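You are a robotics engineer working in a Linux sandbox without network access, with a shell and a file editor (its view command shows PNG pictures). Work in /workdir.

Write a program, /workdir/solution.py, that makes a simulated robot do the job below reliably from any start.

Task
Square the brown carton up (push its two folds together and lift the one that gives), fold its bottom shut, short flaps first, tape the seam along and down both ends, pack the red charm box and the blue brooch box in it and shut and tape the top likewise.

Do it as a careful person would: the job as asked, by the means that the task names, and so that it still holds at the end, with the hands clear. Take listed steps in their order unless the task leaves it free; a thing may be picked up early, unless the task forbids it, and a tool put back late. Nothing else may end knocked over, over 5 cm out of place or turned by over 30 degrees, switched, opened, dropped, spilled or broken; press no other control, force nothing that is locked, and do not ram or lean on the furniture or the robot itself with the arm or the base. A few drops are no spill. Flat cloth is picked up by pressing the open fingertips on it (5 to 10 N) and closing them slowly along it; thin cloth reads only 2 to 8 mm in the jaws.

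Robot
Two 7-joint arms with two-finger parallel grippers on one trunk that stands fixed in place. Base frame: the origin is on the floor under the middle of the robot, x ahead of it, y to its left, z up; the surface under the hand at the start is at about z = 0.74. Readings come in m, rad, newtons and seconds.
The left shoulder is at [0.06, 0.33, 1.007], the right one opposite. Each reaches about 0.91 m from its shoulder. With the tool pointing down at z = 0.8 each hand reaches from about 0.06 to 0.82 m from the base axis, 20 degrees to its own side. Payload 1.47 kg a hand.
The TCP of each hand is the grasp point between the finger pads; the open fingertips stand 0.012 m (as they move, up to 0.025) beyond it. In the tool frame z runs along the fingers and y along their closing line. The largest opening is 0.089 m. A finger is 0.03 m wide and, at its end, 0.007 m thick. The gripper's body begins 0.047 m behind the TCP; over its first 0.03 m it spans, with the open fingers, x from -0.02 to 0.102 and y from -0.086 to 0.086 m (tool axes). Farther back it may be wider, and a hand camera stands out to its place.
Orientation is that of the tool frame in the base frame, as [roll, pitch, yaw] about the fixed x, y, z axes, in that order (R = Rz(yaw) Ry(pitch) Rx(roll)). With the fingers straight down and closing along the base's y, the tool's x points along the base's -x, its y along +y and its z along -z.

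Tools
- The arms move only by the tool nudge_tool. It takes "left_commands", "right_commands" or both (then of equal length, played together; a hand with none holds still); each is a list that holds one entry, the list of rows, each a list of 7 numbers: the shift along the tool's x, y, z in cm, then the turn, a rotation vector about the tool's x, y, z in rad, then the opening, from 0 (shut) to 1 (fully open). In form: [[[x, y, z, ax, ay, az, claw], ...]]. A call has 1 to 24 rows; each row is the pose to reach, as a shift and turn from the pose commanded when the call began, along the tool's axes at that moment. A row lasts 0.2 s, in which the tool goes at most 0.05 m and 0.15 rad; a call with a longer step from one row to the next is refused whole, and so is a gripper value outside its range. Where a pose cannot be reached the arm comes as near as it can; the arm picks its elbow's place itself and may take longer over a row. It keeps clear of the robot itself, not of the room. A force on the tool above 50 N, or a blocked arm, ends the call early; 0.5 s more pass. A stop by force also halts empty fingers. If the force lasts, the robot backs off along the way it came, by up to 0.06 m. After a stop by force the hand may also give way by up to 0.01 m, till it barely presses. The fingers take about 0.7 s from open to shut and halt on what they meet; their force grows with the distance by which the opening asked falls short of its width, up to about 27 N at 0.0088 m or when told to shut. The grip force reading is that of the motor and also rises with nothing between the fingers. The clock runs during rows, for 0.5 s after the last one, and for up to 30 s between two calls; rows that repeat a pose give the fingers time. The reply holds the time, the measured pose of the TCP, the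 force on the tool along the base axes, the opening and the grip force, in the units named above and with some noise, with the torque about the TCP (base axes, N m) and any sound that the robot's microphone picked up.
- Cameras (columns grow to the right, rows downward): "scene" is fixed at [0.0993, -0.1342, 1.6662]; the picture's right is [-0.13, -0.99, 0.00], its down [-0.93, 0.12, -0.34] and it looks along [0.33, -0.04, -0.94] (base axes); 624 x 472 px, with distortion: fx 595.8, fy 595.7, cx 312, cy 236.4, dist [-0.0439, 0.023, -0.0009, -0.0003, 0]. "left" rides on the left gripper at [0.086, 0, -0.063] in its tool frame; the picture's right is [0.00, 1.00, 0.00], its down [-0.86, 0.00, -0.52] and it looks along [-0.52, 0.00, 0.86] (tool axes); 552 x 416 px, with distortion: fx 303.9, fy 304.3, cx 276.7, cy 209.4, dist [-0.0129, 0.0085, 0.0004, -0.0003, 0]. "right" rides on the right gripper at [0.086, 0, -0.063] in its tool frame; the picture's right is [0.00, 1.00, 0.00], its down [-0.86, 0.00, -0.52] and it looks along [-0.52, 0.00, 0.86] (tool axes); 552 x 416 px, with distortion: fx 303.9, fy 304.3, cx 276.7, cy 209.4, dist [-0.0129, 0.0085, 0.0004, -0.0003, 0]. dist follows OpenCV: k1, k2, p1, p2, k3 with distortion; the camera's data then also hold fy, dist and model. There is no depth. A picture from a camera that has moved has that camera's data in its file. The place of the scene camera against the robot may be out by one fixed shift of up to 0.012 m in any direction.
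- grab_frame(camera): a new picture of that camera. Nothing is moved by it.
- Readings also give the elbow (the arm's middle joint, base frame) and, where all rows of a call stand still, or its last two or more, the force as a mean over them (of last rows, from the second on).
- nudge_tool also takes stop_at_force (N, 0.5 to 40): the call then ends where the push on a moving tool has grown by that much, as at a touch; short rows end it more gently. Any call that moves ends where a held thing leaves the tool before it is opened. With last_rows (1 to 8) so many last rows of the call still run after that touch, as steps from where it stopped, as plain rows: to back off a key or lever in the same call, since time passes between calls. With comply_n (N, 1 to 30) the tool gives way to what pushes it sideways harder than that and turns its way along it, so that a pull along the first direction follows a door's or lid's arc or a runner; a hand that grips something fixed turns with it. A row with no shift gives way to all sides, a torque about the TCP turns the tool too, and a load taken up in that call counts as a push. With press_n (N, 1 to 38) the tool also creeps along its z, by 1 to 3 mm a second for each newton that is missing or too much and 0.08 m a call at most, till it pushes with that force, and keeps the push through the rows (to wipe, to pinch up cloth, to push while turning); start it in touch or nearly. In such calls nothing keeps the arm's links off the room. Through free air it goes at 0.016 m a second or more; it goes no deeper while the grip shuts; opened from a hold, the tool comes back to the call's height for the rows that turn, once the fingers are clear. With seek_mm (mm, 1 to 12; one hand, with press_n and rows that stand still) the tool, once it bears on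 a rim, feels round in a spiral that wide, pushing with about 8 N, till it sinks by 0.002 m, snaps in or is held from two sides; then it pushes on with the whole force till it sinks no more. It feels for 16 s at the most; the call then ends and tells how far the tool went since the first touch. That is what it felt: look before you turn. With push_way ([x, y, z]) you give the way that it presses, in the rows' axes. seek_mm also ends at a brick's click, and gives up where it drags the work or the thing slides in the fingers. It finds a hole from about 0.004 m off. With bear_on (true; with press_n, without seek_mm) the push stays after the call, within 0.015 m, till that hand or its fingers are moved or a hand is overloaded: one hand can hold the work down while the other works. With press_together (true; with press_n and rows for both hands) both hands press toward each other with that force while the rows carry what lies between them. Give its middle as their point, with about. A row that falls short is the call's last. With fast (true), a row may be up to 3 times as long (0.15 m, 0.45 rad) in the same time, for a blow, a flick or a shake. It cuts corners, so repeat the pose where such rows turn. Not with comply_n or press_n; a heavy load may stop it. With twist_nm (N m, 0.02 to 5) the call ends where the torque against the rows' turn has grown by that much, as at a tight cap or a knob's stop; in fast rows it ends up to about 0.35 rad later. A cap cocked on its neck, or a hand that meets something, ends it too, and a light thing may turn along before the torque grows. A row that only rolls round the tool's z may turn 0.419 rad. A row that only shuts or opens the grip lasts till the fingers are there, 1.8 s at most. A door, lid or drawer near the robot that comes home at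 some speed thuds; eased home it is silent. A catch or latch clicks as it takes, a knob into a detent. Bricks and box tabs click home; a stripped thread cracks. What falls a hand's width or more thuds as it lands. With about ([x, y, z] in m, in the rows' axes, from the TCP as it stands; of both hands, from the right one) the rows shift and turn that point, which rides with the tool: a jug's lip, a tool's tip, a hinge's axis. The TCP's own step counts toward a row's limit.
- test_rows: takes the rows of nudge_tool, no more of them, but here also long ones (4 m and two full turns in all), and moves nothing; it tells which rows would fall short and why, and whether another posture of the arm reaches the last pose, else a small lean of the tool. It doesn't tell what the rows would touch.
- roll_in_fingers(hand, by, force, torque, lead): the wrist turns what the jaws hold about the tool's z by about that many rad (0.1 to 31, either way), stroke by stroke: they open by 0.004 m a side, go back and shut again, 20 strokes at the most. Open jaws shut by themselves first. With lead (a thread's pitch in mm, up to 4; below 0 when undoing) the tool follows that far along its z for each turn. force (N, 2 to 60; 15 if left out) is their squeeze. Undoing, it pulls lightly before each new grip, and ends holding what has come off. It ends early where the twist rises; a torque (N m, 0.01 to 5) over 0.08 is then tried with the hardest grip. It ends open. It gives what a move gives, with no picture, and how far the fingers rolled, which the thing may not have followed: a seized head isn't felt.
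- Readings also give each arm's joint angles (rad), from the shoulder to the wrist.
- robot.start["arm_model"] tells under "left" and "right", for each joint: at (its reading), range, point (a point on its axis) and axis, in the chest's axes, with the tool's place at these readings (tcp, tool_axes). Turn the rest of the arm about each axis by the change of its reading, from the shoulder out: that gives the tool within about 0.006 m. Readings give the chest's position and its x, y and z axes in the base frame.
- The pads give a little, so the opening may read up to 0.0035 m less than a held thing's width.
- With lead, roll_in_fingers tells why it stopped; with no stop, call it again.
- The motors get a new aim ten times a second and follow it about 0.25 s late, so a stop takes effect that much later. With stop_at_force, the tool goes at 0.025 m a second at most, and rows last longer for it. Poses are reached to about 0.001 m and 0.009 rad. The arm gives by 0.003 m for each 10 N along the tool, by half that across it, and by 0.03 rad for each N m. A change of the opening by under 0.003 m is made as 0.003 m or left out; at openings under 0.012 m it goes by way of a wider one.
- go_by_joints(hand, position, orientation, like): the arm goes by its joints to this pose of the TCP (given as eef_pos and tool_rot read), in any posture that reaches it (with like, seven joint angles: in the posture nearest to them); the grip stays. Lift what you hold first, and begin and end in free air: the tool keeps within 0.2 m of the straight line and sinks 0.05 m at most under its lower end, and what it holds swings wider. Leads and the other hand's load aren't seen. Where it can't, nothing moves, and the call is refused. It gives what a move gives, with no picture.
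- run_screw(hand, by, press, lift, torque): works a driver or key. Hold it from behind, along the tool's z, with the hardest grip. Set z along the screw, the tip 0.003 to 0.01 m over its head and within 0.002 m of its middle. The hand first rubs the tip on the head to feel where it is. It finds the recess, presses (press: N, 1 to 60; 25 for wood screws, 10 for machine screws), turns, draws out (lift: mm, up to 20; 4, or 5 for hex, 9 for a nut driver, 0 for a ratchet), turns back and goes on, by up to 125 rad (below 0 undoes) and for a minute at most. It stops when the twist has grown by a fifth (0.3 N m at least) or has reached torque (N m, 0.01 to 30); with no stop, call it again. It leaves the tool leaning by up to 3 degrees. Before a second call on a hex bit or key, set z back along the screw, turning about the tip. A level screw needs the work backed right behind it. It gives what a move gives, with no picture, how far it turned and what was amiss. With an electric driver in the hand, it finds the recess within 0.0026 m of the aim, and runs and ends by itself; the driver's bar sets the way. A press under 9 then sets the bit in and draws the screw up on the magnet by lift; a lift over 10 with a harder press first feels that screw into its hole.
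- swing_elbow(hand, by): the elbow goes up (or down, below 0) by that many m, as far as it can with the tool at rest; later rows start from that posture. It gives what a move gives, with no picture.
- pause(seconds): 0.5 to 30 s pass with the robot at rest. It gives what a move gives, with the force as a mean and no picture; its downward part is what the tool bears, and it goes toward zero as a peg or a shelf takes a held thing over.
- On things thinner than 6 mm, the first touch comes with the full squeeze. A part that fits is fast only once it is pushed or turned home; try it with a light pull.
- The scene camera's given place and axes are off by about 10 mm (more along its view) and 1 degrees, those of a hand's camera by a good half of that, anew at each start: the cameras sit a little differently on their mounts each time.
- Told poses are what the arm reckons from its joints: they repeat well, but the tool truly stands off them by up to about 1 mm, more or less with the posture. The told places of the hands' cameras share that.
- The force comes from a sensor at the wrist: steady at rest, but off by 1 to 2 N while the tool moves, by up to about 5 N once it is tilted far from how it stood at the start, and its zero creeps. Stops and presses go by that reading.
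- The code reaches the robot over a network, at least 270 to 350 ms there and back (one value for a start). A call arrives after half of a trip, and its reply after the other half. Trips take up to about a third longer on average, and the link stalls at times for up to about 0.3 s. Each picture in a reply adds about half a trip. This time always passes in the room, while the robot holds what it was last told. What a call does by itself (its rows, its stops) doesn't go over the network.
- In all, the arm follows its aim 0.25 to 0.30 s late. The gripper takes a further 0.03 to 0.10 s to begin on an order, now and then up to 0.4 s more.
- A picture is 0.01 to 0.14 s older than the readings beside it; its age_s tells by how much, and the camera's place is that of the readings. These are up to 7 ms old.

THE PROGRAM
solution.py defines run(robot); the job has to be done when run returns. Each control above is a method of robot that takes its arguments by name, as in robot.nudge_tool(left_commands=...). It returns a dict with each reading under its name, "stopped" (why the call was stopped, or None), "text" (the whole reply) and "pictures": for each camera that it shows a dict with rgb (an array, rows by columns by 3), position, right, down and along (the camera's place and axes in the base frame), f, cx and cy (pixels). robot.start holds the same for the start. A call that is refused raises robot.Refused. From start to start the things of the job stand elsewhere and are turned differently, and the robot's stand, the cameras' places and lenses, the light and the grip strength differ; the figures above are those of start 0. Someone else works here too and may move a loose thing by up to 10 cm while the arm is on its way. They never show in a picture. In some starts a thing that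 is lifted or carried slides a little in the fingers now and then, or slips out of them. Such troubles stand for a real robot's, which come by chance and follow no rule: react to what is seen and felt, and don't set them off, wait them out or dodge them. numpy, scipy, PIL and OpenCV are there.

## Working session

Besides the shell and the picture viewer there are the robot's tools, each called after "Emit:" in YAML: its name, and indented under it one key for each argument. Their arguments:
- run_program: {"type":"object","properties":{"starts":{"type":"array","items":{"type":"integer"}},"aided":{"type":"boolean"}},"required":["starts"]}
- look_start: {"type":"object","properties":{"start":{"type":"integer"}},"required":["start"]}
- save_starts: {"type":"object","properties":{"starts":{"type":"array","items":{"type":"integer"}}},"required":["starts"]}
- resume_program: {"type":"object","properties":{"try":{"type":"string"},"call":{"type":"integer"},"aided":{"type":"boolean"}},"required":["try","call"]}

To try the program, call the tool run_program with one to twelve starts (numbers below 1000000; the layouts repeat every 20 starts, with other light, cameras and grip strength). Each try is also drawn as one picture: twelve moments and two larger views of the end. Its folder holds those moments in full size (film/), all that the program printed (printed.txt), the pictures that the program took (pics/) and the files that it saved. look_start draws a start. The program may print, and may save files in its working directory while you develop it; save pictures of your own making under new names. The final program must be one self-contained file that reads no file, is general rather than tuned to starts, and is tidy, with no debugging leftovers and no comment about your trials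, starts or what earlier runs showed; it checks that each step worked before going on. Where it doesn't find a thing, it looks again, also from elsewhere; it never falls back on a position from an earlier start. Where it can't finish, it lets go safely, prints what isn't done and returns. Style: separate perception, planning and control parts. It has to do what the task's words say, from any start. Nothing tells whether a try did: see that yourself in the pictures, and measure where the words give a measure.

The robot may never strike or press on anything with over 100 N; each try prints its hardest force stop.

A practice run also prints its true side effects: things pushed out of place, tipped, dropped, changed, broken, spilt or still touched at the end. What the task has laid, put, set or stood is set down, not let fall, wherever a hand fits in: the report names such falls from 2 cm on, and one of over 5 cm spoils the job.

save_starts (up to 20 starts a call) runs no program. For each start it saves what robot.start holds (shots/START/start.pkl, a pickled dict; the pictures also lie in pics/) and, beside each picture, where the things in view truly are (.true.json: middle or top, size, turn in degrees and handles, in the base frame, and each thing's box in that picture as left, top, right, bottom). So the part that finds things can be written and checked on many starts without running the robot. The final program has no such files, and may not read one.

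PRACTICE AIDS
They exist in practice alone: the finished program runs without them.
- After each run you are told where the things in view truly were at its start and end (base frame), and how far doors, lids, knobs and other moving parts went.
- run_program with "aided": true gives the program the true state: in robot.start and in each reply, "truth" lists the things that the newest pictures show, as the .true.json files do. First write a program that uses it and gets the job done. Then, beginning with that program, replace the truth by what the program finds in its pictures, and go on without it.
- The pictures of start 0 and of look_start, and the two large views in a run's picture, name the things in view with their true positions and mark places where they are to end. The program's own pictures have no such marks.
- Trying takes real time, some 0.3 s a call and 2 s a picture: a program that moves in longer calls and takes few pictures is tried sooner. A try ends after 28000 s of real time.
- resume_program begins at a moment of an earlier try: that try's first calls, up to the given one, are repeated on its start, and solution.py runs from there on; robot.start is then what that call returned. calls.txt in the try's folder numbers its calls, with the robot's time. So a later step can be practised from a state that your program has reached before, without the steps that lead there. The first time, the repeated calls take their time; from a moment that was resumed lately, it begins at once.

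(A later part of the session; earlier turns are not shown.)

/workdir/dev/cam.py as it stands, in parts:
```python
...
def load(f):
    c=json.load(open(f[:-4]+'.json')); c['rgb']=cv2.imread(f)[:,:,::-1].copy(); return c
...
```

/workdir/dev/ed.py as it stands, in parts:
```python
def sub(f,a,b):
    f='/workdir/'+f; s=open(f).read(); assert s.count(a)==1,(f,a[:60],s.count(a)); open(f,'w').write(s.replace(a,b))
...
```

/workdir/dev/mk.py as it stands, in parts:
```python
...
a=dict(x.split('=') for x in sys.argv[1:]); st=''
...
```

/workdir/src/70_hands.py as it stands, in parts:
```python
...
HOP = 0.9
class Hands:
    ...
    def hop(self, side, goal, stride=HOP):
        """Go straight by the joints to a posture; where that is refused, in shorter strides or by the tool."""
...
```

```bash
cd /workdir && cat src/60_tactics.py src/70_hands.py
```

```text
# ======================================================================================
# Planning: who does what, and where the carton is to stand for it
# ======================================================================================

OVERFOLD, SHORT_FOLD = 142, 135
SHORT_REST, LONG_REST = 70, 48
EASY, HARD = 0.9, 2.5
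STATIONS = 600
BOTH_WAYS = (1, -1)
PINCHES = tuple(itertools.product((45, 55), (-20, 0, 20)))


class Plan(NamedTuple):
    """skill gives the skill for the thing as it is seen last; tracks tells each hand's part in it."""
    skill: Callable
    tracks: dict
    goal: Thing = None

    @property
    def cost(self):
        return max(track.cost for track in self.tracks.values())

    def paths(self, thing):
        skill = self.skill(thing)
        return {side: skill(*track.choice) for side, track in self.tracks.items()}


def worst(plans):
    return max(plan.cost for plan in plans) if plans and None not in plans else np.inf


def cheapest(plans):
    return min(filter(None, plans), key=lambda plan: plan.cost, default=None)


def gun_load(grasp):
    return np.c_[grasp.inverse().points(Gun.SPHERES[:, :3]), Gun.SPHERES[:, 3]]


def box_load(box, grasp):
    centres = np.linspace(-1, 1, 4)[:, None] * X * (box.half[0] - box.half[1] / 2)
    return np.c_[grasp.inverse().points(centres), np.full(4, norm(box.half[1:]))]


class Tactics:
    """Each method returns None where there is no way."""

    def __init__(self, planner, world):
        self.planner, self.world = planner, world

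    def two_handed(self, carton, skill, variants, goal=None):
        work = carton.blocks() + (goal.blocks() if goal else [])
        tracks = self.planner.pair(skill(carton), list(variants), self.world.blocks("carton"), work)
        return tracks and Plan(skill, tracks, goal)

    def one_handed(self, thing, skill, choices, goal=None, sides=SIDES, **options):
        found = [Plan(skill, {side: track}, goal) for side in sides for track in self.planner.tracks(
            side, skill(thing), list(choices), self.world.blocks(thing.name), thing.blocks(), **options)[:1]]
        return cheapest(found)

    def passes(self, course, margin=0.008):
        """Whether the carton keeps clear of everything on a course, or at least comes no nearer."""
        room = self.world.room(np.array([carton.skin() for carton in course]), "carton")
        return room.min() > min(margin, room[0] - 0.002)

    def slides(self, start, goal):
        level = glide(start, goal, 0).inverse()
        return [replace(start, pose=glide(start, goal, t).carry(level.carry(start.pose))) for t in np.linspace(0, 1, 7)]

    def drag(self, carton, goal):
        if not self.passes(self.slides(carton, goal)):
            return None
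        spots = ((0.15, 0.0), (0.14, 0.095), (0.14, -0.095))
        plans = [self.two_handed(carton, lambda seen: partial(dragging, seen, goal),
                                 itertools.product([spot], (0, 20), (0, 90, -90)), goal) for spot in spots]
        return cheapest(plans)

    def square(self, carton, deepest=OVERFOLD):
        if self.world.room(carton.opened(deepest).skin(), "carton") < 0.004:
            return None
        return self.two_handed(carton, lambda seen: partial(squaring, seen, deepest), [(1,), (-1,)])

    def tip(self, carton, axis, sense, goal):
        swing = wrap(bearing(goal.pose.R[:, axis]) - bearing(carton.pose.R[:, axis]))
        course = partial(quarter_turn, axis=axis, sense=sense, spot=goal.pose.p, swing=swing)
        if abs(swing) > 80 or not self.passes(course(carton)):
            return None
        return self.two_handed(carton, lambda seen: partial(tipping, course(seen), axis, sense), PINCHES, goal)

    def carry(self, carton, goal, lift):
        if not self.passes(self.slides(carton, goal)):
            return None
        return self.one_handed(carton, lambda seen: partial(carrying, seen, goal, lift),
                               list(itertools.product(BOTH_WAYS, BOTH_WAYS)), goal)

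    def fold_short(self, carton, deepest=SHORT_FOLD):
        return self.two_handed(carton, lambda seen: partial(short_folding, seen, deepest), [()])

    def fold_long(self, carton):
        lead = np.diff(carton.long_flaps)[0] * carton.upper_end
        return cheapest(self.two_handed(carton, lambda seen, first=first: partial(long_folding, seen, first), [()])
                        for first in BOTH_WAYS if first * lead > -20)

    def tape(self, carton, grasp=GUN_GRASP):
        """The gun's plan, and those of the hand that holds the carton ahead of the gun and behind it."""
        blocks, work = self.world.blocks("carton", "tape gun"), carton.blocks()
        helps = ((shutting, ("hover", "near", "climb", "onto", "start"), [(camera, *way) for camera in BOTH_WAYS for way in ((0, 0), (-15, 0), (15, 25), (-15, -25))]),
                 (steadying, ("corner", "down", "cut", "leave"), list(itertools.product(BOTH_WAYS, (20, 45), (0, 70, 135)))))

        @cache
        def holds(index, direction):
            skill, _, variants = helps[index]
            return self.planner.tracks("left", partial(skill, carton), [(direction, *v) for v in variants], blocks, work)

        best = None
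        for gun in self.planner.tracks("right", partial(taping, carton, grasp), [(1,), (-1,)], blocks, work,
                                       gun_load(grasp), seeds=24)[:14]:
            if best and gun.cost > worst(best) - 0.15:
                break
            plans = [Plan(lambda seen: partial(taping, seen, grasp), {"right": gun})]
            for index, (skill, stages, _) in enumerate(helps):
                hold = next((t for t in holds(index, *gun.choice)[:40] if gun.gap_during(stages, t) > 0.006), None)
                if hold is None:
                    break
                plans.append(Plan(partial(partial, skill), {"left": hold}))
            if len(plans) == 3 and worst(plans) < worst(best):
                best = plans
        return best

    def take_gun(self, gun, grasp=GUN_GRASP):
        return self.one_handed(gun, lambda seen: partial(gun_handling, seen), [(grasp,)], sides=["right"], seeds=60)

    def put_back(self, thing, side, grasp, open_grip):
        return self.one_handed(thing, lambda seen: partial(putting_back, seen), [(grasp, open_grip)], sides=[side], seeds=60)

    def take_box(self, box):
        return self.one_handed(box, lambda seen: partial(box_taking, seen), [(1,), (-1,)], seeds=8)

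    def pack(self, carton, box, grasp, side, ways):
        return self.one_handed(carton, lambda seen: partial(packing, seen, box, grasp), ways, sides=[side], seeds=8)

    def out_of_the_way(self, box, side):
        """The box at a place further from the middle of the table, where a hand can put it and take it again."""
        def remoteness(there):
            return there.blocks()[0].distance(self.world.middle)

        def free(there):
            corners = there.blocks()[0].corners()
            rim = (corners[:, None] + corners).reshape(-1, 3) / 2
            return table.inset(corners).min() > 0.015 and self.world.room(rim, box.name) > 0.035

        table = self.world.table
        spots = table.pose.points(level_grid(np.arange(0.06, 0.45, 0.03), np.arange(0.05, table.width, 0.02), 0.0))
        places = [box.placed(spot, bearing(table.pose.R[:, 0]) + by) for spot in spots.reshape(-1, 3) for by in (0, 180)]
        places = sorted((there for there in places if remoteness(there) > remoteness(box) + 0.03), key=remoteness)
        return next((there for there in filter(free, reversed(places))
                     if worst([self.put_back(there, side, box_grasp(box), 1.0), self.take_box(there)]) < EASY), None)

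    def given(self, thing):
        return Tactics(self.planner, self.world.having(thing))

    def for_taping(self, carton):
        """All that shutting and taping the carton takes where it stands."""
        plans = self.tape(carton.folded(90, LONG_REST))
        return plans and [*plans, self.fold_long(carton), self.given(carton).take_gun(self.world.things["tape gun"])]

    def for_packing(self, carton):
        """All that packing the carton and folding its short flaps takes where it stands; the boxes' plans come first."""
        boxes, fold = self.world.boxes, self.fold_short(carton)
        takes = [fold and self.given(carton).take_box(box) for box in boxes]
        if None in takes:
            return None
        ways = [[self.pack(carton, box, box_grasp(box), *take.tracks, [way]) for box, take in zip(boxes, takes)]
                for way in itertools.product(BOTH_WAYS, BOTH_WAYS)]
        return [*min(ways, key=worst), *takes, fold]

    def stations(self, carton, yaws, overhang=-0.008, margin=0.02):
        """The carton at some of the places and turns where it stands on the table, clear of everything."""
        table, level = self.world.table, level_frame(carton, 0.0)
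        skin = level.inverse().points(carton.skin()[::2])
        spots = table.pose.points(level_grid(np.arange(0.08, 0.3, 0.015), np.arange(0.2, table.width - 0.2, 0.015), 0.0))
        spots, found = spots.reshape(-1, 1, 3), []
        for yaw in yaws:
            points = spots + skin @ turn(UP, yaw).T
            feet = points[:, skin[:, 2] < TABLE + 0.012]
            good = (self.world.room(points, "carton") > margin) & (table.inset(feet).min(1) > -overhang)
            found += [(spot[0], yaw) for spot in spots[good]]
        return [carton.placed(*found[index]) for index in self.planner.random.permutation(len(found))[:STATIONS]]

    def best_move(self, carton, stations, need, move, enough=8):
        """The plan that brings the carton to a station where what it needs next is easiest done.

        need gives the plans for that at a station. Stations are tried in turn, then round the best one.
        """
        rated = {}

        def rate(index):
            cost = worst(need(stations[index]))
            plan = cost < np.inf and move(stations[index])
            effort = max(plan.cost, 0.6) + carton.distance(stations[index]) if plan else np.inf
            rated[index] = cost + 0.5 * effort, plan

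        def ranked():
            return sorted((index for index in rated if rated[index][1]), key=lambda index: rated[index][0])

        def with_errors(index):
            errors = ((0.006, 0.005, 2.5), (-0.006, 0.005, -2.5), (0.0, -0.007, 0.0))
            return rated[index][0] + np.mean([min(3.0, worst(need(stations[index].moved(*e)))) for e in errors])

        for index in range(len(stations)):
            rate(index)
            if len(ranked()) >= enough:
                break
        if not ranked():
            return None
        best = stations[ranked()[0]]
        for index in sorted(set(range(len(stations))) - set(rated), key=lambda i: best.distance(stations[i]))[:2 * enough]:
            rate(index)
        return rated[min(ranked()[:4], key=with_errors)][1]

    def drag_to_square(self, carton):
        """A slide to where the flat carton can be squared up, or else to where such a slide can begin."""
        def onward(there):
            return [next(filter(None, (self.drag(there, goal) for goal in sorted(goals, key=there.distance)[:8])), None)]

        yaws = [yaw for yaw in np.r_[-130:-49:5, 50:131:5] if abs(wrap(yaw - carton.yaw)) < 125]
        goals, slide = self.stations(carton, yaws, 0.06, 0.012), partial(self.drag, carton)
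        plan = self.best_move(carton, goals, lambda there: [self.square(there)], slide, 16)
        goals = [] if plan else list(filter(self.square, goals))
        if goals:
            return self.best_move(carton, self.stations(carton, carton.yaw + np.arange(-60, 61, 10), 0.13), onward, slide)
        return plan

    def carry_for(self, carton, need, lift):
        stations = self.stations(carton, carton.yaw + np.arange(-120, 121, 8))
        return self.best_move(carton, stations, need, lambda there: self.carry(carton, there, lift))

    def tips(self, carton, end):
        """The quarter turns that bring an end nearer to being up: axis, sense and the carton after it."""
        turns = [(axis, sense, carton.tipped(carton.pose.R[:, axis], 90 * sense).settled())
                 for axis in (0, 1) for sense in BOTH_WAYS if abs(carton.pose.R[2, axis]) < 0.5]
        return [turned for turned in turns if turned[2].upper_end * end > carton.upper_end * end]

    def tip_toward(self, carton, end, need):
        """A quarter turn toward having an end up, or else a swing on the table that makes one possible."""
        def onward(there):
            if there.upper_end == end:
                return need(there)
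            return [cheapest(self.tip(there, *turned) for turned in self.tips(there, end))]

        def swings(axis):
            return np.arange(-30, 31, 10) - wrap(bearing(carton.pose.R[:, axis]) + 90, 180)

        def search(axis, sense, tipped):
            if abs(swings(axis).mean()) > 62 or not self.planner.pair(
                    partial(tipping, [carton] * 2, axis, sense), list(PINCHES), self.world.blocks("carton")):
                return None
            return self.best_move(carton, self.stations(tipped, tipped.yaw + swings(axis)), onward,
                                  partial(self.tip, carton, axis, sense), 5)

        return (cheapest(search(*turned) for turned in self.tips(carton, end))
                or cheapest(search(axis, 0, carton) for axis in {turned[0] for turned in self.tips(carton, end)}))


# ======================================================================================
# Control
# ======================================================================================

ROW_SHIFT, ROW_TURN, CALL_ROWS = 0.045, 0.14, 24
HOP = 0.9


class Hands:
    """The robot's controls, in poses of the base frame."""

    def __init__(self, robot):
        self.robot = robot
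        self.reading = dict(robot.start)
        chest = Pose(vec(*self.reading["chest position"]),
                     Rotation.from_matrix(np.array(self.reading["chest axes"]).T).as_matrix())
        self.arms = {side: Arm(self.reading["arm_model"][side], chest) for side in SIDES}
        self.aim = {side: self.pose(side) for side in SIDES}
        self.load = {side: NO_LOAD for side in SIDES}
        self.heard = ""

    def pose(self, side):
        R = Rotation.from_euler("xyz", self.reading[side + "_tool_rot"]).as_matrix()
        return Pose(vec(*self.reading[side + "_eef_pos"]), R, float(np.clip(self.opening(side) / JAW_SPAN, 0, 1)))

    def joints(self, side):
        return vec(*self.reading[side + "_joint angles"])

    def force(self, side):
        return vec(*self.reading[side + "_wrist_force"])

    def opening(self, side):
        return self.reading[side + "_opening"]

    def spheres(self, side):
        return np.r_[hand_spheres(self.pose(side).grip), self.load[side]]

    def hull(self, side):
        return self.arms[side].hull(self.joints(side), self.spheres(side))

    def note(self, reply):
        self.reading.update(reply)
        self.heard += " ".join(line for line in reply["text"].split("\n") if line.startswith("heard"))
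        return reply["stopped"]

    def rest(self, seconds=0.5):
        self.note(self.robot.pause(seconds=seconds))

    def picture(self, camera):
        reply = self.robot.grab_frame(camera=camera)
        self.note(reply)
        return self.view(camera, reply["pictures"][camera])

    def view(self, camera, picture):
        hulls = [self.arms[side].hull(self.joints(side), hand_spheres(self.pose(side).grip)) for side in SIDES]
        return View(camera, picture, np.concatenate([np.c_[centres, radii] for centres, radii in hulls]))

    def hop(self, side, goal, stride=HOP):
        """Go straight by the joints to a posture; where that is refused, in shorter strides or by the tool."""
        start = self.joints(side)
        count = int(np.ceil(np.abs(goal - start).max() / stride + 1e-9))
        for t in np.arange(1, count + 1) / count:
            q = start + (goal - start) * t
            pose = self.arms[side].pose(q, self.aim[side].grip)
            try:
                stop = self.note(self.robot.go_by_joints(
                    hand=side, position=pose.p.tolist(), like=q.tolist(),
                    orientation=Rotation.from_matrix(pose.R).as_euler("xyz").tolist()))
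            except self.robot.Refused:
                stop = self.hop(side, q, stride / 4) if stride == HOP else self.move(side, pose, step=0.02)
            self.aim[side] = self.pose(side).gripping(pose.grip) if stop else pose
            if stop:
                return stop
        return None

    def follow(self, paths, step=ROW_SHIFT, patience=3, **options):
        """Lead the hands together through their lists of poses; returns why they stopped, if they did.

        Card that springs off a pad is reported as a held thing lost; hands with no load go on after that.
        """
        rows, last = {side: [] for side in paths}, dict(self.aim)
        for goals in zip(*paths.values()):
            goals = dict(zip(paths, goals))
            count = max(max(norm(goal.p - last[side].p) / step,
                            norm(to_rotvec(last[side].R.T @ goal.R)) / ROW_TURN) for side, goal in goals.items())
            count = int(np.ceil(count + 1e-9))
            for side, goal in goals.items():
                rows[side] += [last[side].toward(goal, (k + 1) / count) for k in range(count)]
            last.update(goals)
        while rows[side]:
            part = {side: poses[:CALL_ROWS] for side, poses in rows.items()}
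            commands = {side + "_commands": [[self.row(side, pose) for pose in poses]] for side, poses in part.items()}
            stop = self.note(self.robot.nudge_tool(**commands, **options))
            for side, poses in part.items():
                self.aim[side] = self.pose(side).gripping(poses[-1].grip) if stop else poses[-1]
            if stop and "held thing" in stop and not any(len(self.load[side]) for side in paths) and patience:
                done = int(re.search(r"row (\d+)|$", stop)[1] or 1) - 1
                return self.follow({side: poses[done:] for side, poses in rows.items()}, step, patience - 1, **options)
            if stop or any(map(self.fell_short, paths)):
                return stop or "an arm fell short of its aim"
            rows = {side: poses[CALL_ROWS:] for side, poses in rows.items()}
        return None

    def fell_short(self, side):
        return norm(self.pose(side).p - self.aim[side].p) > 0.01 + 0.0012 * norm(self.force(side))

    def holds(self, side):
        """Whether something keeps the jaws from shutting as far as they were told to."""
        return self.opening(side) > self.aim[side].grip * JAW_SPAN + 0.0018

    def row(self, side, pose):
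        local = self.aim[side].inverse().carry(pose)
        shift, twist = local.p * 100, Rotation.from_matrix(local.R).as_rotvec()
        return [*shift.tolist(), *twist.tolist(), float(np.clip(pose.grip, 0, 1))]

    def move(self, side, *poses, **options):
        return self.follow({side: poses}, **options)

    def shift(self, side, by, **options):
        return self.move(side, self.aim[side].shifted(by), **options)

    def grip(self, side, grip):
        if abs(grip - self.aim[side].grip) > 0.01:
            self.aim[side] = self.aim[side].gripping(grip)
            self.move(side, self.aim[side])

    def bear(self, ways, force, unloaded, give):
        """Shift the hands, each along its way, till they push with a force; give is in metres a newton."""
        for tries_left in range(4, -1, -1):
            missing = force + np.mean([(self.force(side) - unloaded[side]) @ way for side, way in ways.items()])
            if abs(missing) < 0.15 * force or not tries_left:
                return force - missing
            by = np.clip(missing * give, -0.004, 0.004)
            self.follow({side: [self.aim[side].shifted(way * by)] for side, way in ways.items()})
```

```bash
cd /workdir && cat src/75_mover.py src/78_worker.py src/79_taper.py dev/harness.py dev/mk.py
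```

```text
class Mover:
    """Brings the arms through free air to where their work begins."""

    def __init__(self, hands, planner):
        self.hands, self.planner = hands, planner
        self.blocks = lambda: UNSEEN_ROOM
        self.middle = vec(0.5, -0.1, TABLE)
        self.allowed = {side: None for side in SIDES}
        self.standing_by = {}

    def routes(self, goals, order):
        hulls, routes = {side: self.hands.hull(side) for side in SIDES}, {}
        for side in order:
            (q, grip), load = goals[side], self.hands.load[side]
            hand = np.r_[hand_spheres(min(grip, self.hands.pose(side).grip)), load]
            routes[side] = self.planner.route(side, self.hands.joints(side), q, hand, self.blocks(),
                                              hulls[other(side)], self.allowed[side])
            if routes[side] is None:
                return None
            hulls[side] = self.hands.arms[side].hull(q, np.r_[hand_spheres(grip), load])
        return routes

    def reach(self, goals):
        """Go to postures and openings, given by side; tells whether there was a way."""
        routes = next(filter(None, (self.routes(goals, order) for order in itertools.permutations(goals))), {})
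        for side, route in routes.items():
            grip = goals[side][1]
            self.hands.grip(side, min(grip, self.hands.aim[side].grip))
            for q in route:
                stop = self.hands.hop(side, q)
                if stop:
                    raise Setback(f"the {side} arm did not get through: {stop}")
            self.hands.grip(side, grip)
        return bool(routes)

    def point_camera(self, side, eye, target, rolls=range(-180, 180, 30)):
        """Bring a hand's camera to a viewpoint; tells whether there was a way."""
        load, allowed = self.hands.load[side], self.allowed[side]
        grip = self.hands.aim[side].grip if len(load) else 1.0
        rolls = [(roll,) for roll in rolls if not allowed or allowed(camera_pose(eye, target, roll).R)]
        tracks = rolls and self.planner.tracks(side, lambda roll: {"hover": [camera_pose(eye, target, roll, grip)]}, rolls,
                                               self.blocks(), load=load, near=self.hands.joints(side), seeds=8)
        return any(self.reach({side: (track.q[0], grip)}) for track in tracks[:4])

    def stand_by(self, *sides):
        """Bring arms out of the way, to where their cameras overlook the table."""
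        def there(side):
            return side in self.standing_by and norm(self.hands.joints(side) - self.standing_by[side]) < 0.05

        for side in 2 * (sides or SIDES):
            out = self.hands.arms[side].mirror
            eyes = (vec(0.36, self.middle[1] + out * y, z) for y, z in ((0.42, 1.22), (0.46, 1.3), (0.36, 1.36)))
            if not there(side) and any(self.point_camera(side, eye, self.middle + UP * 0.08) for eye in eyes):
                self.standing_by[side] = self.hands.joints(side)
        if not all(map(there, sides or SIDES)):
            raise Setback("an arm found no way out")

    def begin(self, plan, thing):
        """Bring the hands of a plan to their first poses."""
        paths = plan.paths(thing)
        goals = {side: (track.q[0], paths[side]["hover"][0].grip) for side, track in plan.tracks.items()}
        if not self.reach(goals):
            raise Setback("there is no way to where the work begins")


def adjusted(poses, planned, actual):
    """Poses with the same offset, in the tool's own axes, as an actual pose has from a planned one."""
    offset = planned.inverse().carry(actual)
    return [pose.carry(offset).gripping(pose.grip) for pose in poses]


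class Worker:
    """Plays the skills' paths, given by side and stage, and feels whether they take hold."""

    def __init__(self, hands):
        self.hands = hands

    def play(self, paths, *stages, step=0.02, guard=None):
        """With a guard the hands go slowly, and it is a setback if they meet that much more force."""
        poses = {side: sum((path[stage] for stage in stages), []) for side, path in paths.items()}
        stop = self.hands.follow(poses, step, **({"stop_at_force": guard} if guard else {}))
        if stop:
            raise Setback(stop)

    def approach(self, paths, *stages):
        self.play(paths, *stages, guard=12)

    def forces(self, paths):
        self.hands.rest()
        return {side: self.hands.force(side) for side in paths}

    def press(self, paths, stage, ways, force, give, later=(), step=0.008):
        """Play a stage that ends in touch, set the push, and pass on to later stages how far that took the hands."""
        unloaded = self.forces(paths)
        self.play(paths, stage, step=step)
        if self.hands.bear(ways, force, unloaded, give) < 0.5 * force:
            raise Setback("the hand did not meet the carton")
        for side, path in paths.items():
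            path.update({name: adjusted(path[name], path[stage][-1], self.hands.aim[side]) for name in later})

    def drag(self, paths):
        self.approach(paths, "near")
        for side, path in paths.items():
            self.press({side: path}, "touch", {side: -UP}, 7.0, 0.0004, ["slide"], step=0.004)
        self.play(paths, "slide", step=0.012)
        self.play(paths, "leave")

    def square(self, paths):
        self.approach(paths, "near", "down")
        unloaded = self.forces(paths)
        self.play(paths, "pop", step=0.005)
        if min(norm(self.hands.force(side) - unloaded[side]) for side in paths) > 16:
            self.play(paths, "down", "near", "hover", step=0.01)
            raise Setback("the fold did not give")
        self.play(paths, "rise", step=0.01)
        self.play(paths, "pin", step=0.005)
        lifter = max(paths, key=lambda side: self.hands.aim[side].p[2])
        self.hands.bear({lifter: -UP}, 15.0, unloaded, 0.0006)
        extra = self.hands.aim[lifter].p - paths[lifter]["pin"][0].p
        for stage, shares in (("clear", (1, 1)), ("overfold", (1, 0.7, 0.4, 0.2, 0, 0, 0))):
            paths[lifter][stage] = [pose.shifted(extra * share) for pose, share in zip(paths[lifter][stage], shares)]
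        self.play(paths, "clear")
        self.play(paths, "overfold", "back", "leave", step=0.015)

    def tip(self, paths):
        self.approach(paths, "near")
        ways = {side: unit(path["pinch"][0].p - path["near"][0].p) for side, path in paths.items()}
        self.press(paths, "pinch", ways, 9.0, 0.0006, ["turn", "down"], step=0.01)
        self.play(paths, "turn", step=0.025)
        self.play(paths, "down", "release", step=0.008)
        self.play(paths, "leave", step=0.03)

    def carry(self, paths):
        (side, path), = paths.items()
        self.approach(paths, "near")
        self.hands.grip(side, 0.0)
        if not self.hands.holds(side):
            raise Setback("the hand missed the flap")
        self.play(paths, "carry", step=0.015)
        self.play(paths, "down", step=0.008)
        self.hands.grip(side, path["release"][0].grip)
        self.play(paths, "leave")

    def fold_short(self, paths):
        """Flaps that come to rest on what is packed are folded far enough."""
        self.approach(paths, "near")
        self.play({side: {"fold": path["fold"][:-2]} for side, path in paths.items()}, "fold", guard=20)
        self.hands.follow({side: path["fold"][-2:] for side, path in paths.items()}, stop_at_force=7)
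        self.play(paths, "back", "leave")

    def fold_long(self, paths):
        self.approach(paths, "near")
        self.play(paths, "hold", guard=25)
        self.play(paths, "first", guard=35)
        self.play(paths, "cross")
        self.play(paths, "second", guard=35)
        self.play(paths, "back", "leave")

    def grasp(self, paths, width):
        (side, path), = paths.items()
        self.approach(paths, "around")
        self.hands.grip(side, path["lift"][0].grip)
        if not self.hands.holds(side) or abs(self.hands.opening(side) - width + 0.001) > 0.0045:
            self.hands.grip(side, path["around"][0].grip)
            self.play(paths, "hover")
            raise Setback("the grip did not take hold")

    def set_down(self, paths):
        """Lower what is held till it stands, and let go; if it meets something early, take it up again."""
        (side, path), = paths.items()
        self.play(paths, "hover")
        if not self.hands.move(side, *path["near"], step=0.01, stop_at_force=4.0):
            self.hands.move(side, path["down"][0].shifted(-UP * 0.01), step=0.002, stop_at_force=3.0)
        if not self.hands.holds(side):
            raise Setback("the hand lost what it held")
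        if self.hands.aim[side].p[2] > path["down"][0].p[2] + 0.022:
            raise Setback("something is in the way of what is set down")
        self.hands.load[side] = NO_LOAD
        self.hands.grip(side, path["release"][0].grip)
        self.play(paths, "leave", step=0.015)

    @contextmanager
    def holding(self, paths):
        """Keep the left hand pressed on the lid meanwhile."""
        self.play(paths, "hover")
        self.press(paths, "press", {"left": -UP}, 12.0, 0.0005)
        yield
        self.play(paths, "hover")

    def withdraw(self, carton):
        """Let go of the carton, and raise the hands from wherever they are till they are clear of it."""
        block, = carton.blocks()
        height, paths = block.corners()[:, 2].max() + 0.06, {}
        for side in SIDES:
            loaded = len(self.hands.load[side])
            if self.hands.holds(side) and not loaded:
                self.hands.shift(side, -UP * 0.025, step=0.002, stop_at_force=3.0)
                self.hands.grip(side, 0.5)
            aim = self.hands.aim[side]
            lowest = aim.points(self.hands.spheres(side)[:, :3])[:, 2].min()
            if lowest < height:
                outside = block.distance(aim.p) > -0.005 and not loaded
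                back = aim.shifted(UP * 0.005 + unit(at_height(aim.p - block.centre, 0)) * 0.02 * outside)
                paths[side] = [back, back.shifted(UP * (height - lowest))]
        for side in [*paths] * 2:
            self.hands.move(side, paths[side].pop(0), step=0.01, stop_at_force=15.0)


class Taper:
    """Leads the gun along its path. The tape takes only under a firm push, and is then heard to rip off the roll.

    rips counts that sound for each end of the carton; the gun goes toward the end that direction names.
    """

    def __init__(self, worker, path, direction, rips):
        self.worker, self.hands, self.path, self.direction, self.rips = worker, worker.hands, path, direction, rips
        self.onward = unit(path["start"][1].p - path["start"][0].p)
        self.unloaded, self.extra = None, np.zeros(3)

    def lead(self, poses, step=0.006, guard=None):
        self.worker.play({"right": {"on": [pose.shifted(self.extra) for pose in poses]}}, "on", step=step, guard=guard)

    def roll(self, stage, way, force, give):
        """Set the push anew at each pose, and harder where the tape is not heard; returns how often it was."""
        self.hands.heard = ""
        for index, pose in enumerate(self.path[stage]):
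            self.lead([pose])
            if self.hands.bear({"right": way}, force, self.unloaded, give) < 0.5 * force:
                raise Setback("the gun did not meet the carton")
            self.extra = self.hands.aim["right"].p - pose.p
            if self.hands.heard.count("rip") <= index:
                self.hands.bear({"right": way}, 1.3 * force, self.unloaded, give)
        return self.hands.heard.count("rip")

    def start(self):
        self.lead(self.path["hover"], step=0.02)
        self.lead(self.path["near"], step=0.02, guard=12)
        self.unloaded = self.worker.forces(["right"])
        self.rips[-self.direction] += self.roll("climb", self.onward, 5.8, 0.0018)
        self.extra = np.zeros(3)
        self.lead(self.path["onto"])
        self.roll("start", -UP, 8.0, 0.0005)

    def cross(self):
        self.roll("along", -UP, 8.0, 0.0006)

    def finish(self):
        self.extra = np.clip(self.extra, -0.004, 0.004)
        self.lead(self.path["corner"])
        self.unloaded = self.worker.forces(["right"])
        self.rips[self.direction] += self.roll("down", -self.onward, 5.8, 0.0012)
        for _ in range(3):
            self.lead(self.path["cut"])
            if "snap" in self.hands.heard:
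                return self.lead(self.path["leave"], step=0.01)
            self.extra = self.extra - self.onward * 0.002
        raise Setback("the tape was not cut")




# ---------------- dev harness ----------------
import pickle,base64,io,time,traceback,zlib
np.set_printoptions(precision=3,suppress=True,linewidth=200)
G_=globals()
class Pk_(pickle.Pickler):
    def persistent_id(s,o):
        n=getattr(o,'__name__',None)
        return n if isinstance(n,str) and callable(o) and G_.get(n) is o and getattr(o,'__module__','')==G_['Pose'].__module__ else None
class Un_(pickle.Unpickler):
    def persistent_load(s,n): return Held_ if n=='Held' else G_[n]
class Held_(tuple):
    def __new__(c,*a): return Held(*a[:2])
def dumps_(o): b=io.BytesIO(); Pk_(b).dump(o); return b.getvalue()
def loads_(b): return Un_(io.BytesIO(b)).load()
class Proxy_:
    def __init__(s,r,n,extra): s.r=r; s.n=n; s.start={**extra,**r.start}; s.Refused=r.Refused; s.T={}; s.last=s.start; s.live={}
    def __getattr__(s,k):
        def f(**a):
            s.n+=1
            try: rep=getattr(s.r,k)(**a)
            except s.Refused as e:
                print('   #%d REFUSED'%s.n,k,str(e)[:80],*([a['hand'],vec(*s.last[a['hand']+'_joint angles']),vec(*a['like']),'other',vec(*s.last[other(a['hand'])+'_joint angles'])] if k=='go_by_joints' else [])); raise
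            s.last={**s.last,**rep}
            t=rep.get('truth') or []; s.live={x['name']:x for x in (t['things'] if isinstance(t,dict) else t)}; s.T.update(s.live)
            h=[l for l in rep['text'].split('\n') if l.startswith('heard')]
            open('q.txt','a').write('%d %s %s\n'%(s.n,k,' '.join(str(x) for d in SIDES for x in [*s.last[d+'_joint angles'],*s.last[d+'_wrist_force'],s.last[d+'_opening']])))
            odd=[l for l in rep['text'].split('\n') if l and not l.startswith(('left_','right_','clock','chest','heard','stopped','truth')) and k!='grab_frame']
            if odd: open('odd.txt','a').write('%d %s\n'%(s.n,' | '.join(odd)[:400]))
            if rep['stopped'] or (h and set(h[0][6:].replace(',','').split())-{'rip'}): print('   #%d %s'%(s.n,k),(rep['stopped'] or '')[:70],*h)
            return rep
        return f
def angles_(T):
    g=lambda n:'%.0f'%T['brown carton '+n]['now'] if 'brown carton '+n in T else '?'
    fl=[','.join(g('%s %s flap'%(w,e)) for w in ('left','right','front','back')).replace('-0','0') for e in ('bottom','top')]
    c=T.get('brown carton',{'centre':[0,0]})['centre']
    return 'sk%s %s @%.0f,%.0f'%(g('left wall'),' '.join(e+f for e,f in zip('BT',fl) if set(f)-set('01,?')),c[0]*1000,c[1]*1000)
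def err_(th,T):
    n={'carton':'brown carton','red box':'red charm box','blue box':'blue brooch box','tape gun':'red tape gun'}[th.name]
    if n not in T: return '?'
    c=vec(*T[n]['centre'])
    if th.name=='carton':
        w=th.panels()[[6,9]].mean(1); p=w[norm(w-c).argmin()]; dy=wrap(th.yaw-T[n]['yaw'],90)
    elif th.name=='tape gun': p=th.middle; dy=wrap(th.yaw-T[n]['yaw'])
    else: p=th.pose.p; dy=wrap(th.yaw-T[n]['yaw']+90,180)
    return '%.0f,%.0f,%.0f/%.1f'%(*(p-c)*1000,dy)
def desc_(c): return '%.0f,%.0f,%.0f sk%.0f %s'%(*c.pose.p[:2]*1000,c.yaw,c.skew,','.join('%.0f'%a for a in c.flaps[c.upper_end]) if c.upper_end else '')
def save_(job,k):
    if not job.world: return
    s=dict(k=k,n=job.hands.robot.n,job={a:getattr(job,a) for a in vars(job) if a not in('hands','planner','eyes','mover','worker','views','approach')},
           hands={a:getattr(job.hands,a) for a in('aim','load')},eyes={a:getattr(job.eyes,a) for a in('mounts','greys')},
           mover={a:getattr(job.mover,a) for a in('allowed','standing_by')},random=job.planner.random,
           extra={a:job.hands.robot.start[a] for a in('arm_model','chest position','chest axes')})
    open('state_%02d.pkl'%k,'wb').write(dumps_(s))
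def spy_(job,R):
    view0=job.hands.view; log=[]
    def view(camera,pic):
        hulls=[job.hands.arms[s].hull(job.hands.joints(s),hand_spheres(job.hands.pose(s).grip)) for s in SIDES]
        d={**pic,'rgb':cv2.imencode('.png',np.asarray(pic['rgb'],np.uint8))[1]}
        rec=dict(n=R.n,camera=camera,pic=d,spheres=np.concatenate([np.c_[c,r] for c,r in hulls]),T=dict(R.live),world=job.world,held=job.held,tools={s:job.hands.pose(s) for s in SIDES},mounts=job.eyes.mounts,greys=job.eyes.greys)
        open('v%04d.pkl'%R.n,'wb').write(dumps_(rec)); return view0(camera,pic)
    job.hands.view=view
    def wrapg(name,fmt):
        f=G_[name]
        def g(*a,**k):
            r=f(*a,**k); m=fmt(r,*a,**k)
            if m: print('   #%d'%R.n,m)
            return r
        G_[name]=g
    def seen(r,*a,**k):
        if r.thing.name=='carton': return 'see %s s%.2f err %s | %s'%(desc_(r.thing),r.support,err_(r.thing,R.T),angles_(R.T) if R.T else '')
        if r.support<ENOUGH_SUPPORT[r.thing.name]+0.1 or r.thing.distance(a[2][0])>0.006: return 'see %s s%.2f err %s'%(r.thing.name,r.support,err_(r.thing,R.T))
    wrapg('follow_up',seen)
    wrapg('tape_shown',lambda r,v,c,e=0:'tape %d %s'%(e,''.join({True:'y',False:'N',None:'?'}[x] for x in r)))
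    wrapg('refine_held',lambda r,v,th,pinch:'held %s s%.2f d %s %s err %s'%(th.name,r.support,(th.pose.inverse().carry(r.thing.pose).p*1000).round(0),np.degrees(to_rotvec(th.pose.R.T@r.thing.pose.R)).round(1),err_(r.thing,R.T)))
    ap=job.approach
    def approach(name,planning):
        t0=time.time(); plan,paths=ap(name,planning); th=job.world.things[name]
        print('   #%d at %s cost %.2f %s err %s %s'%(R.n,name,plan.cost,{s[0]:t.choice for s,t in plan.tracks.items() if len(str(t.choice))<50},err_(th,R.T),'-> '+desc_(plan.goal) if plan.goal else '')); return plan,paths
    job.approach=approach
    be=job.hands.bear
    def bear(ways,force,unloaded,give):
        n=R.n; p={s:job.hands.aim[s].p for s in ways}; r=be(ways,force,unloaded,give); s=list(ways)[0]
        print('     #%d bear %s %.1f/%.1f in %d by %.0f o%.1f %s'%(R.n,s[0],r,force,R.n-n,(job.hands.aim[s].p-p[s])@ways[s]*1000,job.hands.opening(s)*1000,'rip%d'%job.hands.heard.count('rip') if s in job.held else '')); return r
    job.hands.bear=bear
    if VERB_:
        pl=job.worker.play
        def play(paths,*st,**k):
            if len(st)>1 and any(x+'*' in VERB_ for x in st):
                for x in st: play(paths,x,**k)
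                return
            if st[0]+'*' in VERB_:
                for i in range(len(next(iter(paths.values()))[st[0]])): play({s:{st[0]+'.':[p[st[0]][i]]} for s,p in paths.items()},st[0]+'.',**k)
                return
            try: return pl(paths,*st,**k)
            finally:
                H=job.hands
                if st[-1] in VERB_ or st[-1][-1]==".": print('     #%d %s'%(R.n,st[-1]),*('%s F%s e%s o%.1f'%(s[0],H.force(s).round(1),((H.pose(s).p-H.aim[s].p)*1000).round(0),H.opening(s)*1000) for s in paths),angles_(R.T) if R.T else '')
        job.worker.play=play
def run(robot):
    import builtins
    def print_(*a):
        with open('log.txt','a') as f: builtins.print(*a,file=f)
        if str(a[0])[:4] in('Coul','Not ','FAIL','end '): builtins.print(' '.join(map(str,a))[:600 if a[0][:4]=='FAIL' else 130])
    G_['print']=print_
    S=min((loads_(zlib.decompress(base64.b64decode(s))) for s in STATE_),key=lambda S:sum(norm(S['hands']['aim'][s].p-robot.start[s+'_eef_pos']) for s in SIDES)) if STATE_ else None
    R=Proxy_(robot,S['n'] if S else 0,S['extra'] if S else {}); job=Job(R); k0=0
    if S:
        k0=S['k']; vars(job).update(S['job']); vars(job.hands).update(S['hands']); vars(job.eyes).update(S['eyes']); vars(job.mover).update(S['mover']); job.planner.random=S['random']; job.adopt(job.world)
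    spy_(job,R); t0=time.time()
    if 'PRE_' in G_: PRE_(job,R)
    if 'EXP_' in G_: return EXP_(job,R)
    for k,(name,step) in enumerate(job.steps()):
        if k<k0: continue
        if k: save_(job,k)
        if k>=END_: break
        print('[%d] %s #%d t=%.0f real %.0f cpu %.0f'%(k,name,R.n,job.hands.reading['clock'],time.time()-t0,time.process_time()))
        try:
            if hasattr(job,'attempt') and RETRY_:
                if not job.attempt(name,step): job.give_up(); break
            else: step()
        except Exception as e:
            print('FAIL #%d'%R.n,repr(e) if isinstance(e,Setback) else traceback.format_exc()[-900:]); break
    else: save_(job,17)
    print('end #%d t=%.0f real %.0f'%(R.n,job.hands.reading['clock'],time.time()-t0))
# usage: mk.py [from=run:k] [end=k] [verb=a,b] [exp=file] [retry=1]
import sys,glob,base64,zlib,pickletools
a=dict(x.split('=') for x in sys.argv[1:]); st=''
src=''.join(open(f).read() for f in sorted(glob.glob('/workdir/src/[1-8]*.py')))+open('/workdir/dev/harness.py').read()
if 'from' in a:
    g={'__name__':'__main__'}; exec(src,g); st=[]
    for f in a['from'].split(','):
        r,k=f.split(':'); d=sorted(glob.glob('/workdir/runs/%s*'%r))[0]; b=open(glob.glob(d+'/**/state_%02d.pkl'%int(k),recursive=True)[0],'rb').read(); st.append(base64.b64encode(zlib.compress(b)).decode())
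        print('resume',d.split('/')[-1],'call',g['loads_'](b)['n'])
src+='STATE_=%r\nEND_=%s\nVERB_=%r\nRETRY_=%s\n'%(st,a.get('end',99),a['verb'].split(',') if 'verb' in a else [],a.get('retry',0))
if 'exp' in a: src+=open(a['exp']).read()
open('/workdir/solution.py','w').write(src); compile(src,'s','exec')
```

```bash
cd /workdir && cat dev/ed.py && python3 - <<'E'
import sys; sys.path.insert(0,'dev')
from ed import *
sub('70_hands','''    def hop(self, side, goal, stride=HOP):
        """Go straight by the joints to a posture; where that is refused, in shorter strides or by the tool."""''','''    def hop(self, side, goal, stride, retry=True):
        """Go straight by the joints to a posture; where that is refused, in shorter strides or by the tool."""''')
sub('70_hands','self.hop(side, q, stride / 4) if stride == HOP else','self.hop(side, q, stride / 4, False) if retry else')
sub('70_hands','HOP = 0.9','STRIDE, LOADED_STRIDE = 0.9, 0.45')
sub('75_mover','self.hands.hop(side, q)','self.hands.hop(side, q, LOADED_STRIDE if len(self.hands.load[side]) else STRIDE)')
E
grep -n "HOP\|\.hop(" src/*.py dev/dry.py; python3 dev/mk.py retry=1
```

```text
def sub(f,a,b):
    f='/workdir/'+f; s=open(f).read(); assert s.count(a)==1,(f,a[:60],s.count(a)); open(f,'w').write(s.replace(a,b))
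def between(f,a,b,new):
    f='/workdir/'+f; s=open(f).read(); i=s.index(a); j=s.index(b,i+1) if b else len(s); open(f,'w').write(s[:i]+new+s[j:])
src/70_hands.py:6:HOP = 0.9
src/70_hands.py:58:    def hop(self, side, goal, stride=HOP):
src/70_hands.py:70:                stop = self.hop(side, q, stride / 4) if stride == HOP else self.move(side, pose, step=0.02)
src/75_mover.py:30:                stop = self.hands.hop(side, q)Traceback (most recent call last):
  File "<stdin>", line 3, in <module>
  File "/workdir/dev/ed.py", line 2, in sub
    f='/workdir/'+f; s=open(f).read(); assert s.count(a)==1,(f,a[:60],s.count(a)); open(f,'w').write(s.replace(a,b))
                       ~~~~^^^
FileNotFoundError: [Errno 2] No such file or directory: '/workdir/70_hands'
```

```bash
cd /workdir && cat > dev/ed.py <<'E'
import glob,os
def P(f):
    return '/workdir/'+f if os.path.exists('/workdir/'+f) else glob.glob('/workdir/src/%s*'%f)[0]
def sub(f,a,b):
    f=P(f); s=open(f).read(); assert s.count(a)==1,(f,a[:60],s.count(a)); open(f,'w').write(s.replace(a,b))
def between(f,a,b,new):
    f=P(f); s=open(f).read(); i=s.index(a); j=s.index(b,i+1) if b else len(s); open(f,'w').write(s[:i]+new+s[j:])
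E
python3 - <<'E'
import sys; sys.path.insert(0,'dev')
from ed import *
sub('70_hands','''    def hop(self, side, goal, stride=HOP):
        """Go straight by the joints to a posture; where that is refused, in shorter strides or by the tool."""''','''    def hop(self, side, goal, stride, retry=True):
        """Go straight by the joints to a posture; where that is refused, in shorter strides or by the tool."""''')
sub('70_hands','self.hop(side, q, stride / 4) if stride == HOP else','self.hop(side, q, stride / 4, False) if retry else')
sub('70_hands','HOP = 0.9','STRIDE, LOADED_STRIDE = 0.9, 0.45')
sub('75_mover','self.hands.hop(side, q)','self.hands.hop(side, q, LOADED_STRIDE if len(self.hands.load[side]) else STRIDE)')
E
grep -n "HOP\|\.hop(" src/*.py dev/dry.py; python3 dev/mk.py retry=1
```

```text
src/70_hands.py:70:                stop = self.hop(side, q, stride / 4, False) if retry else self.move(side, pose, step=0.02)
src/75_mover.py:30:                stop = self.hands.hop(side, q, LOADED_STRIDE if len(self.hands.load[side]) else STRIDE)
```

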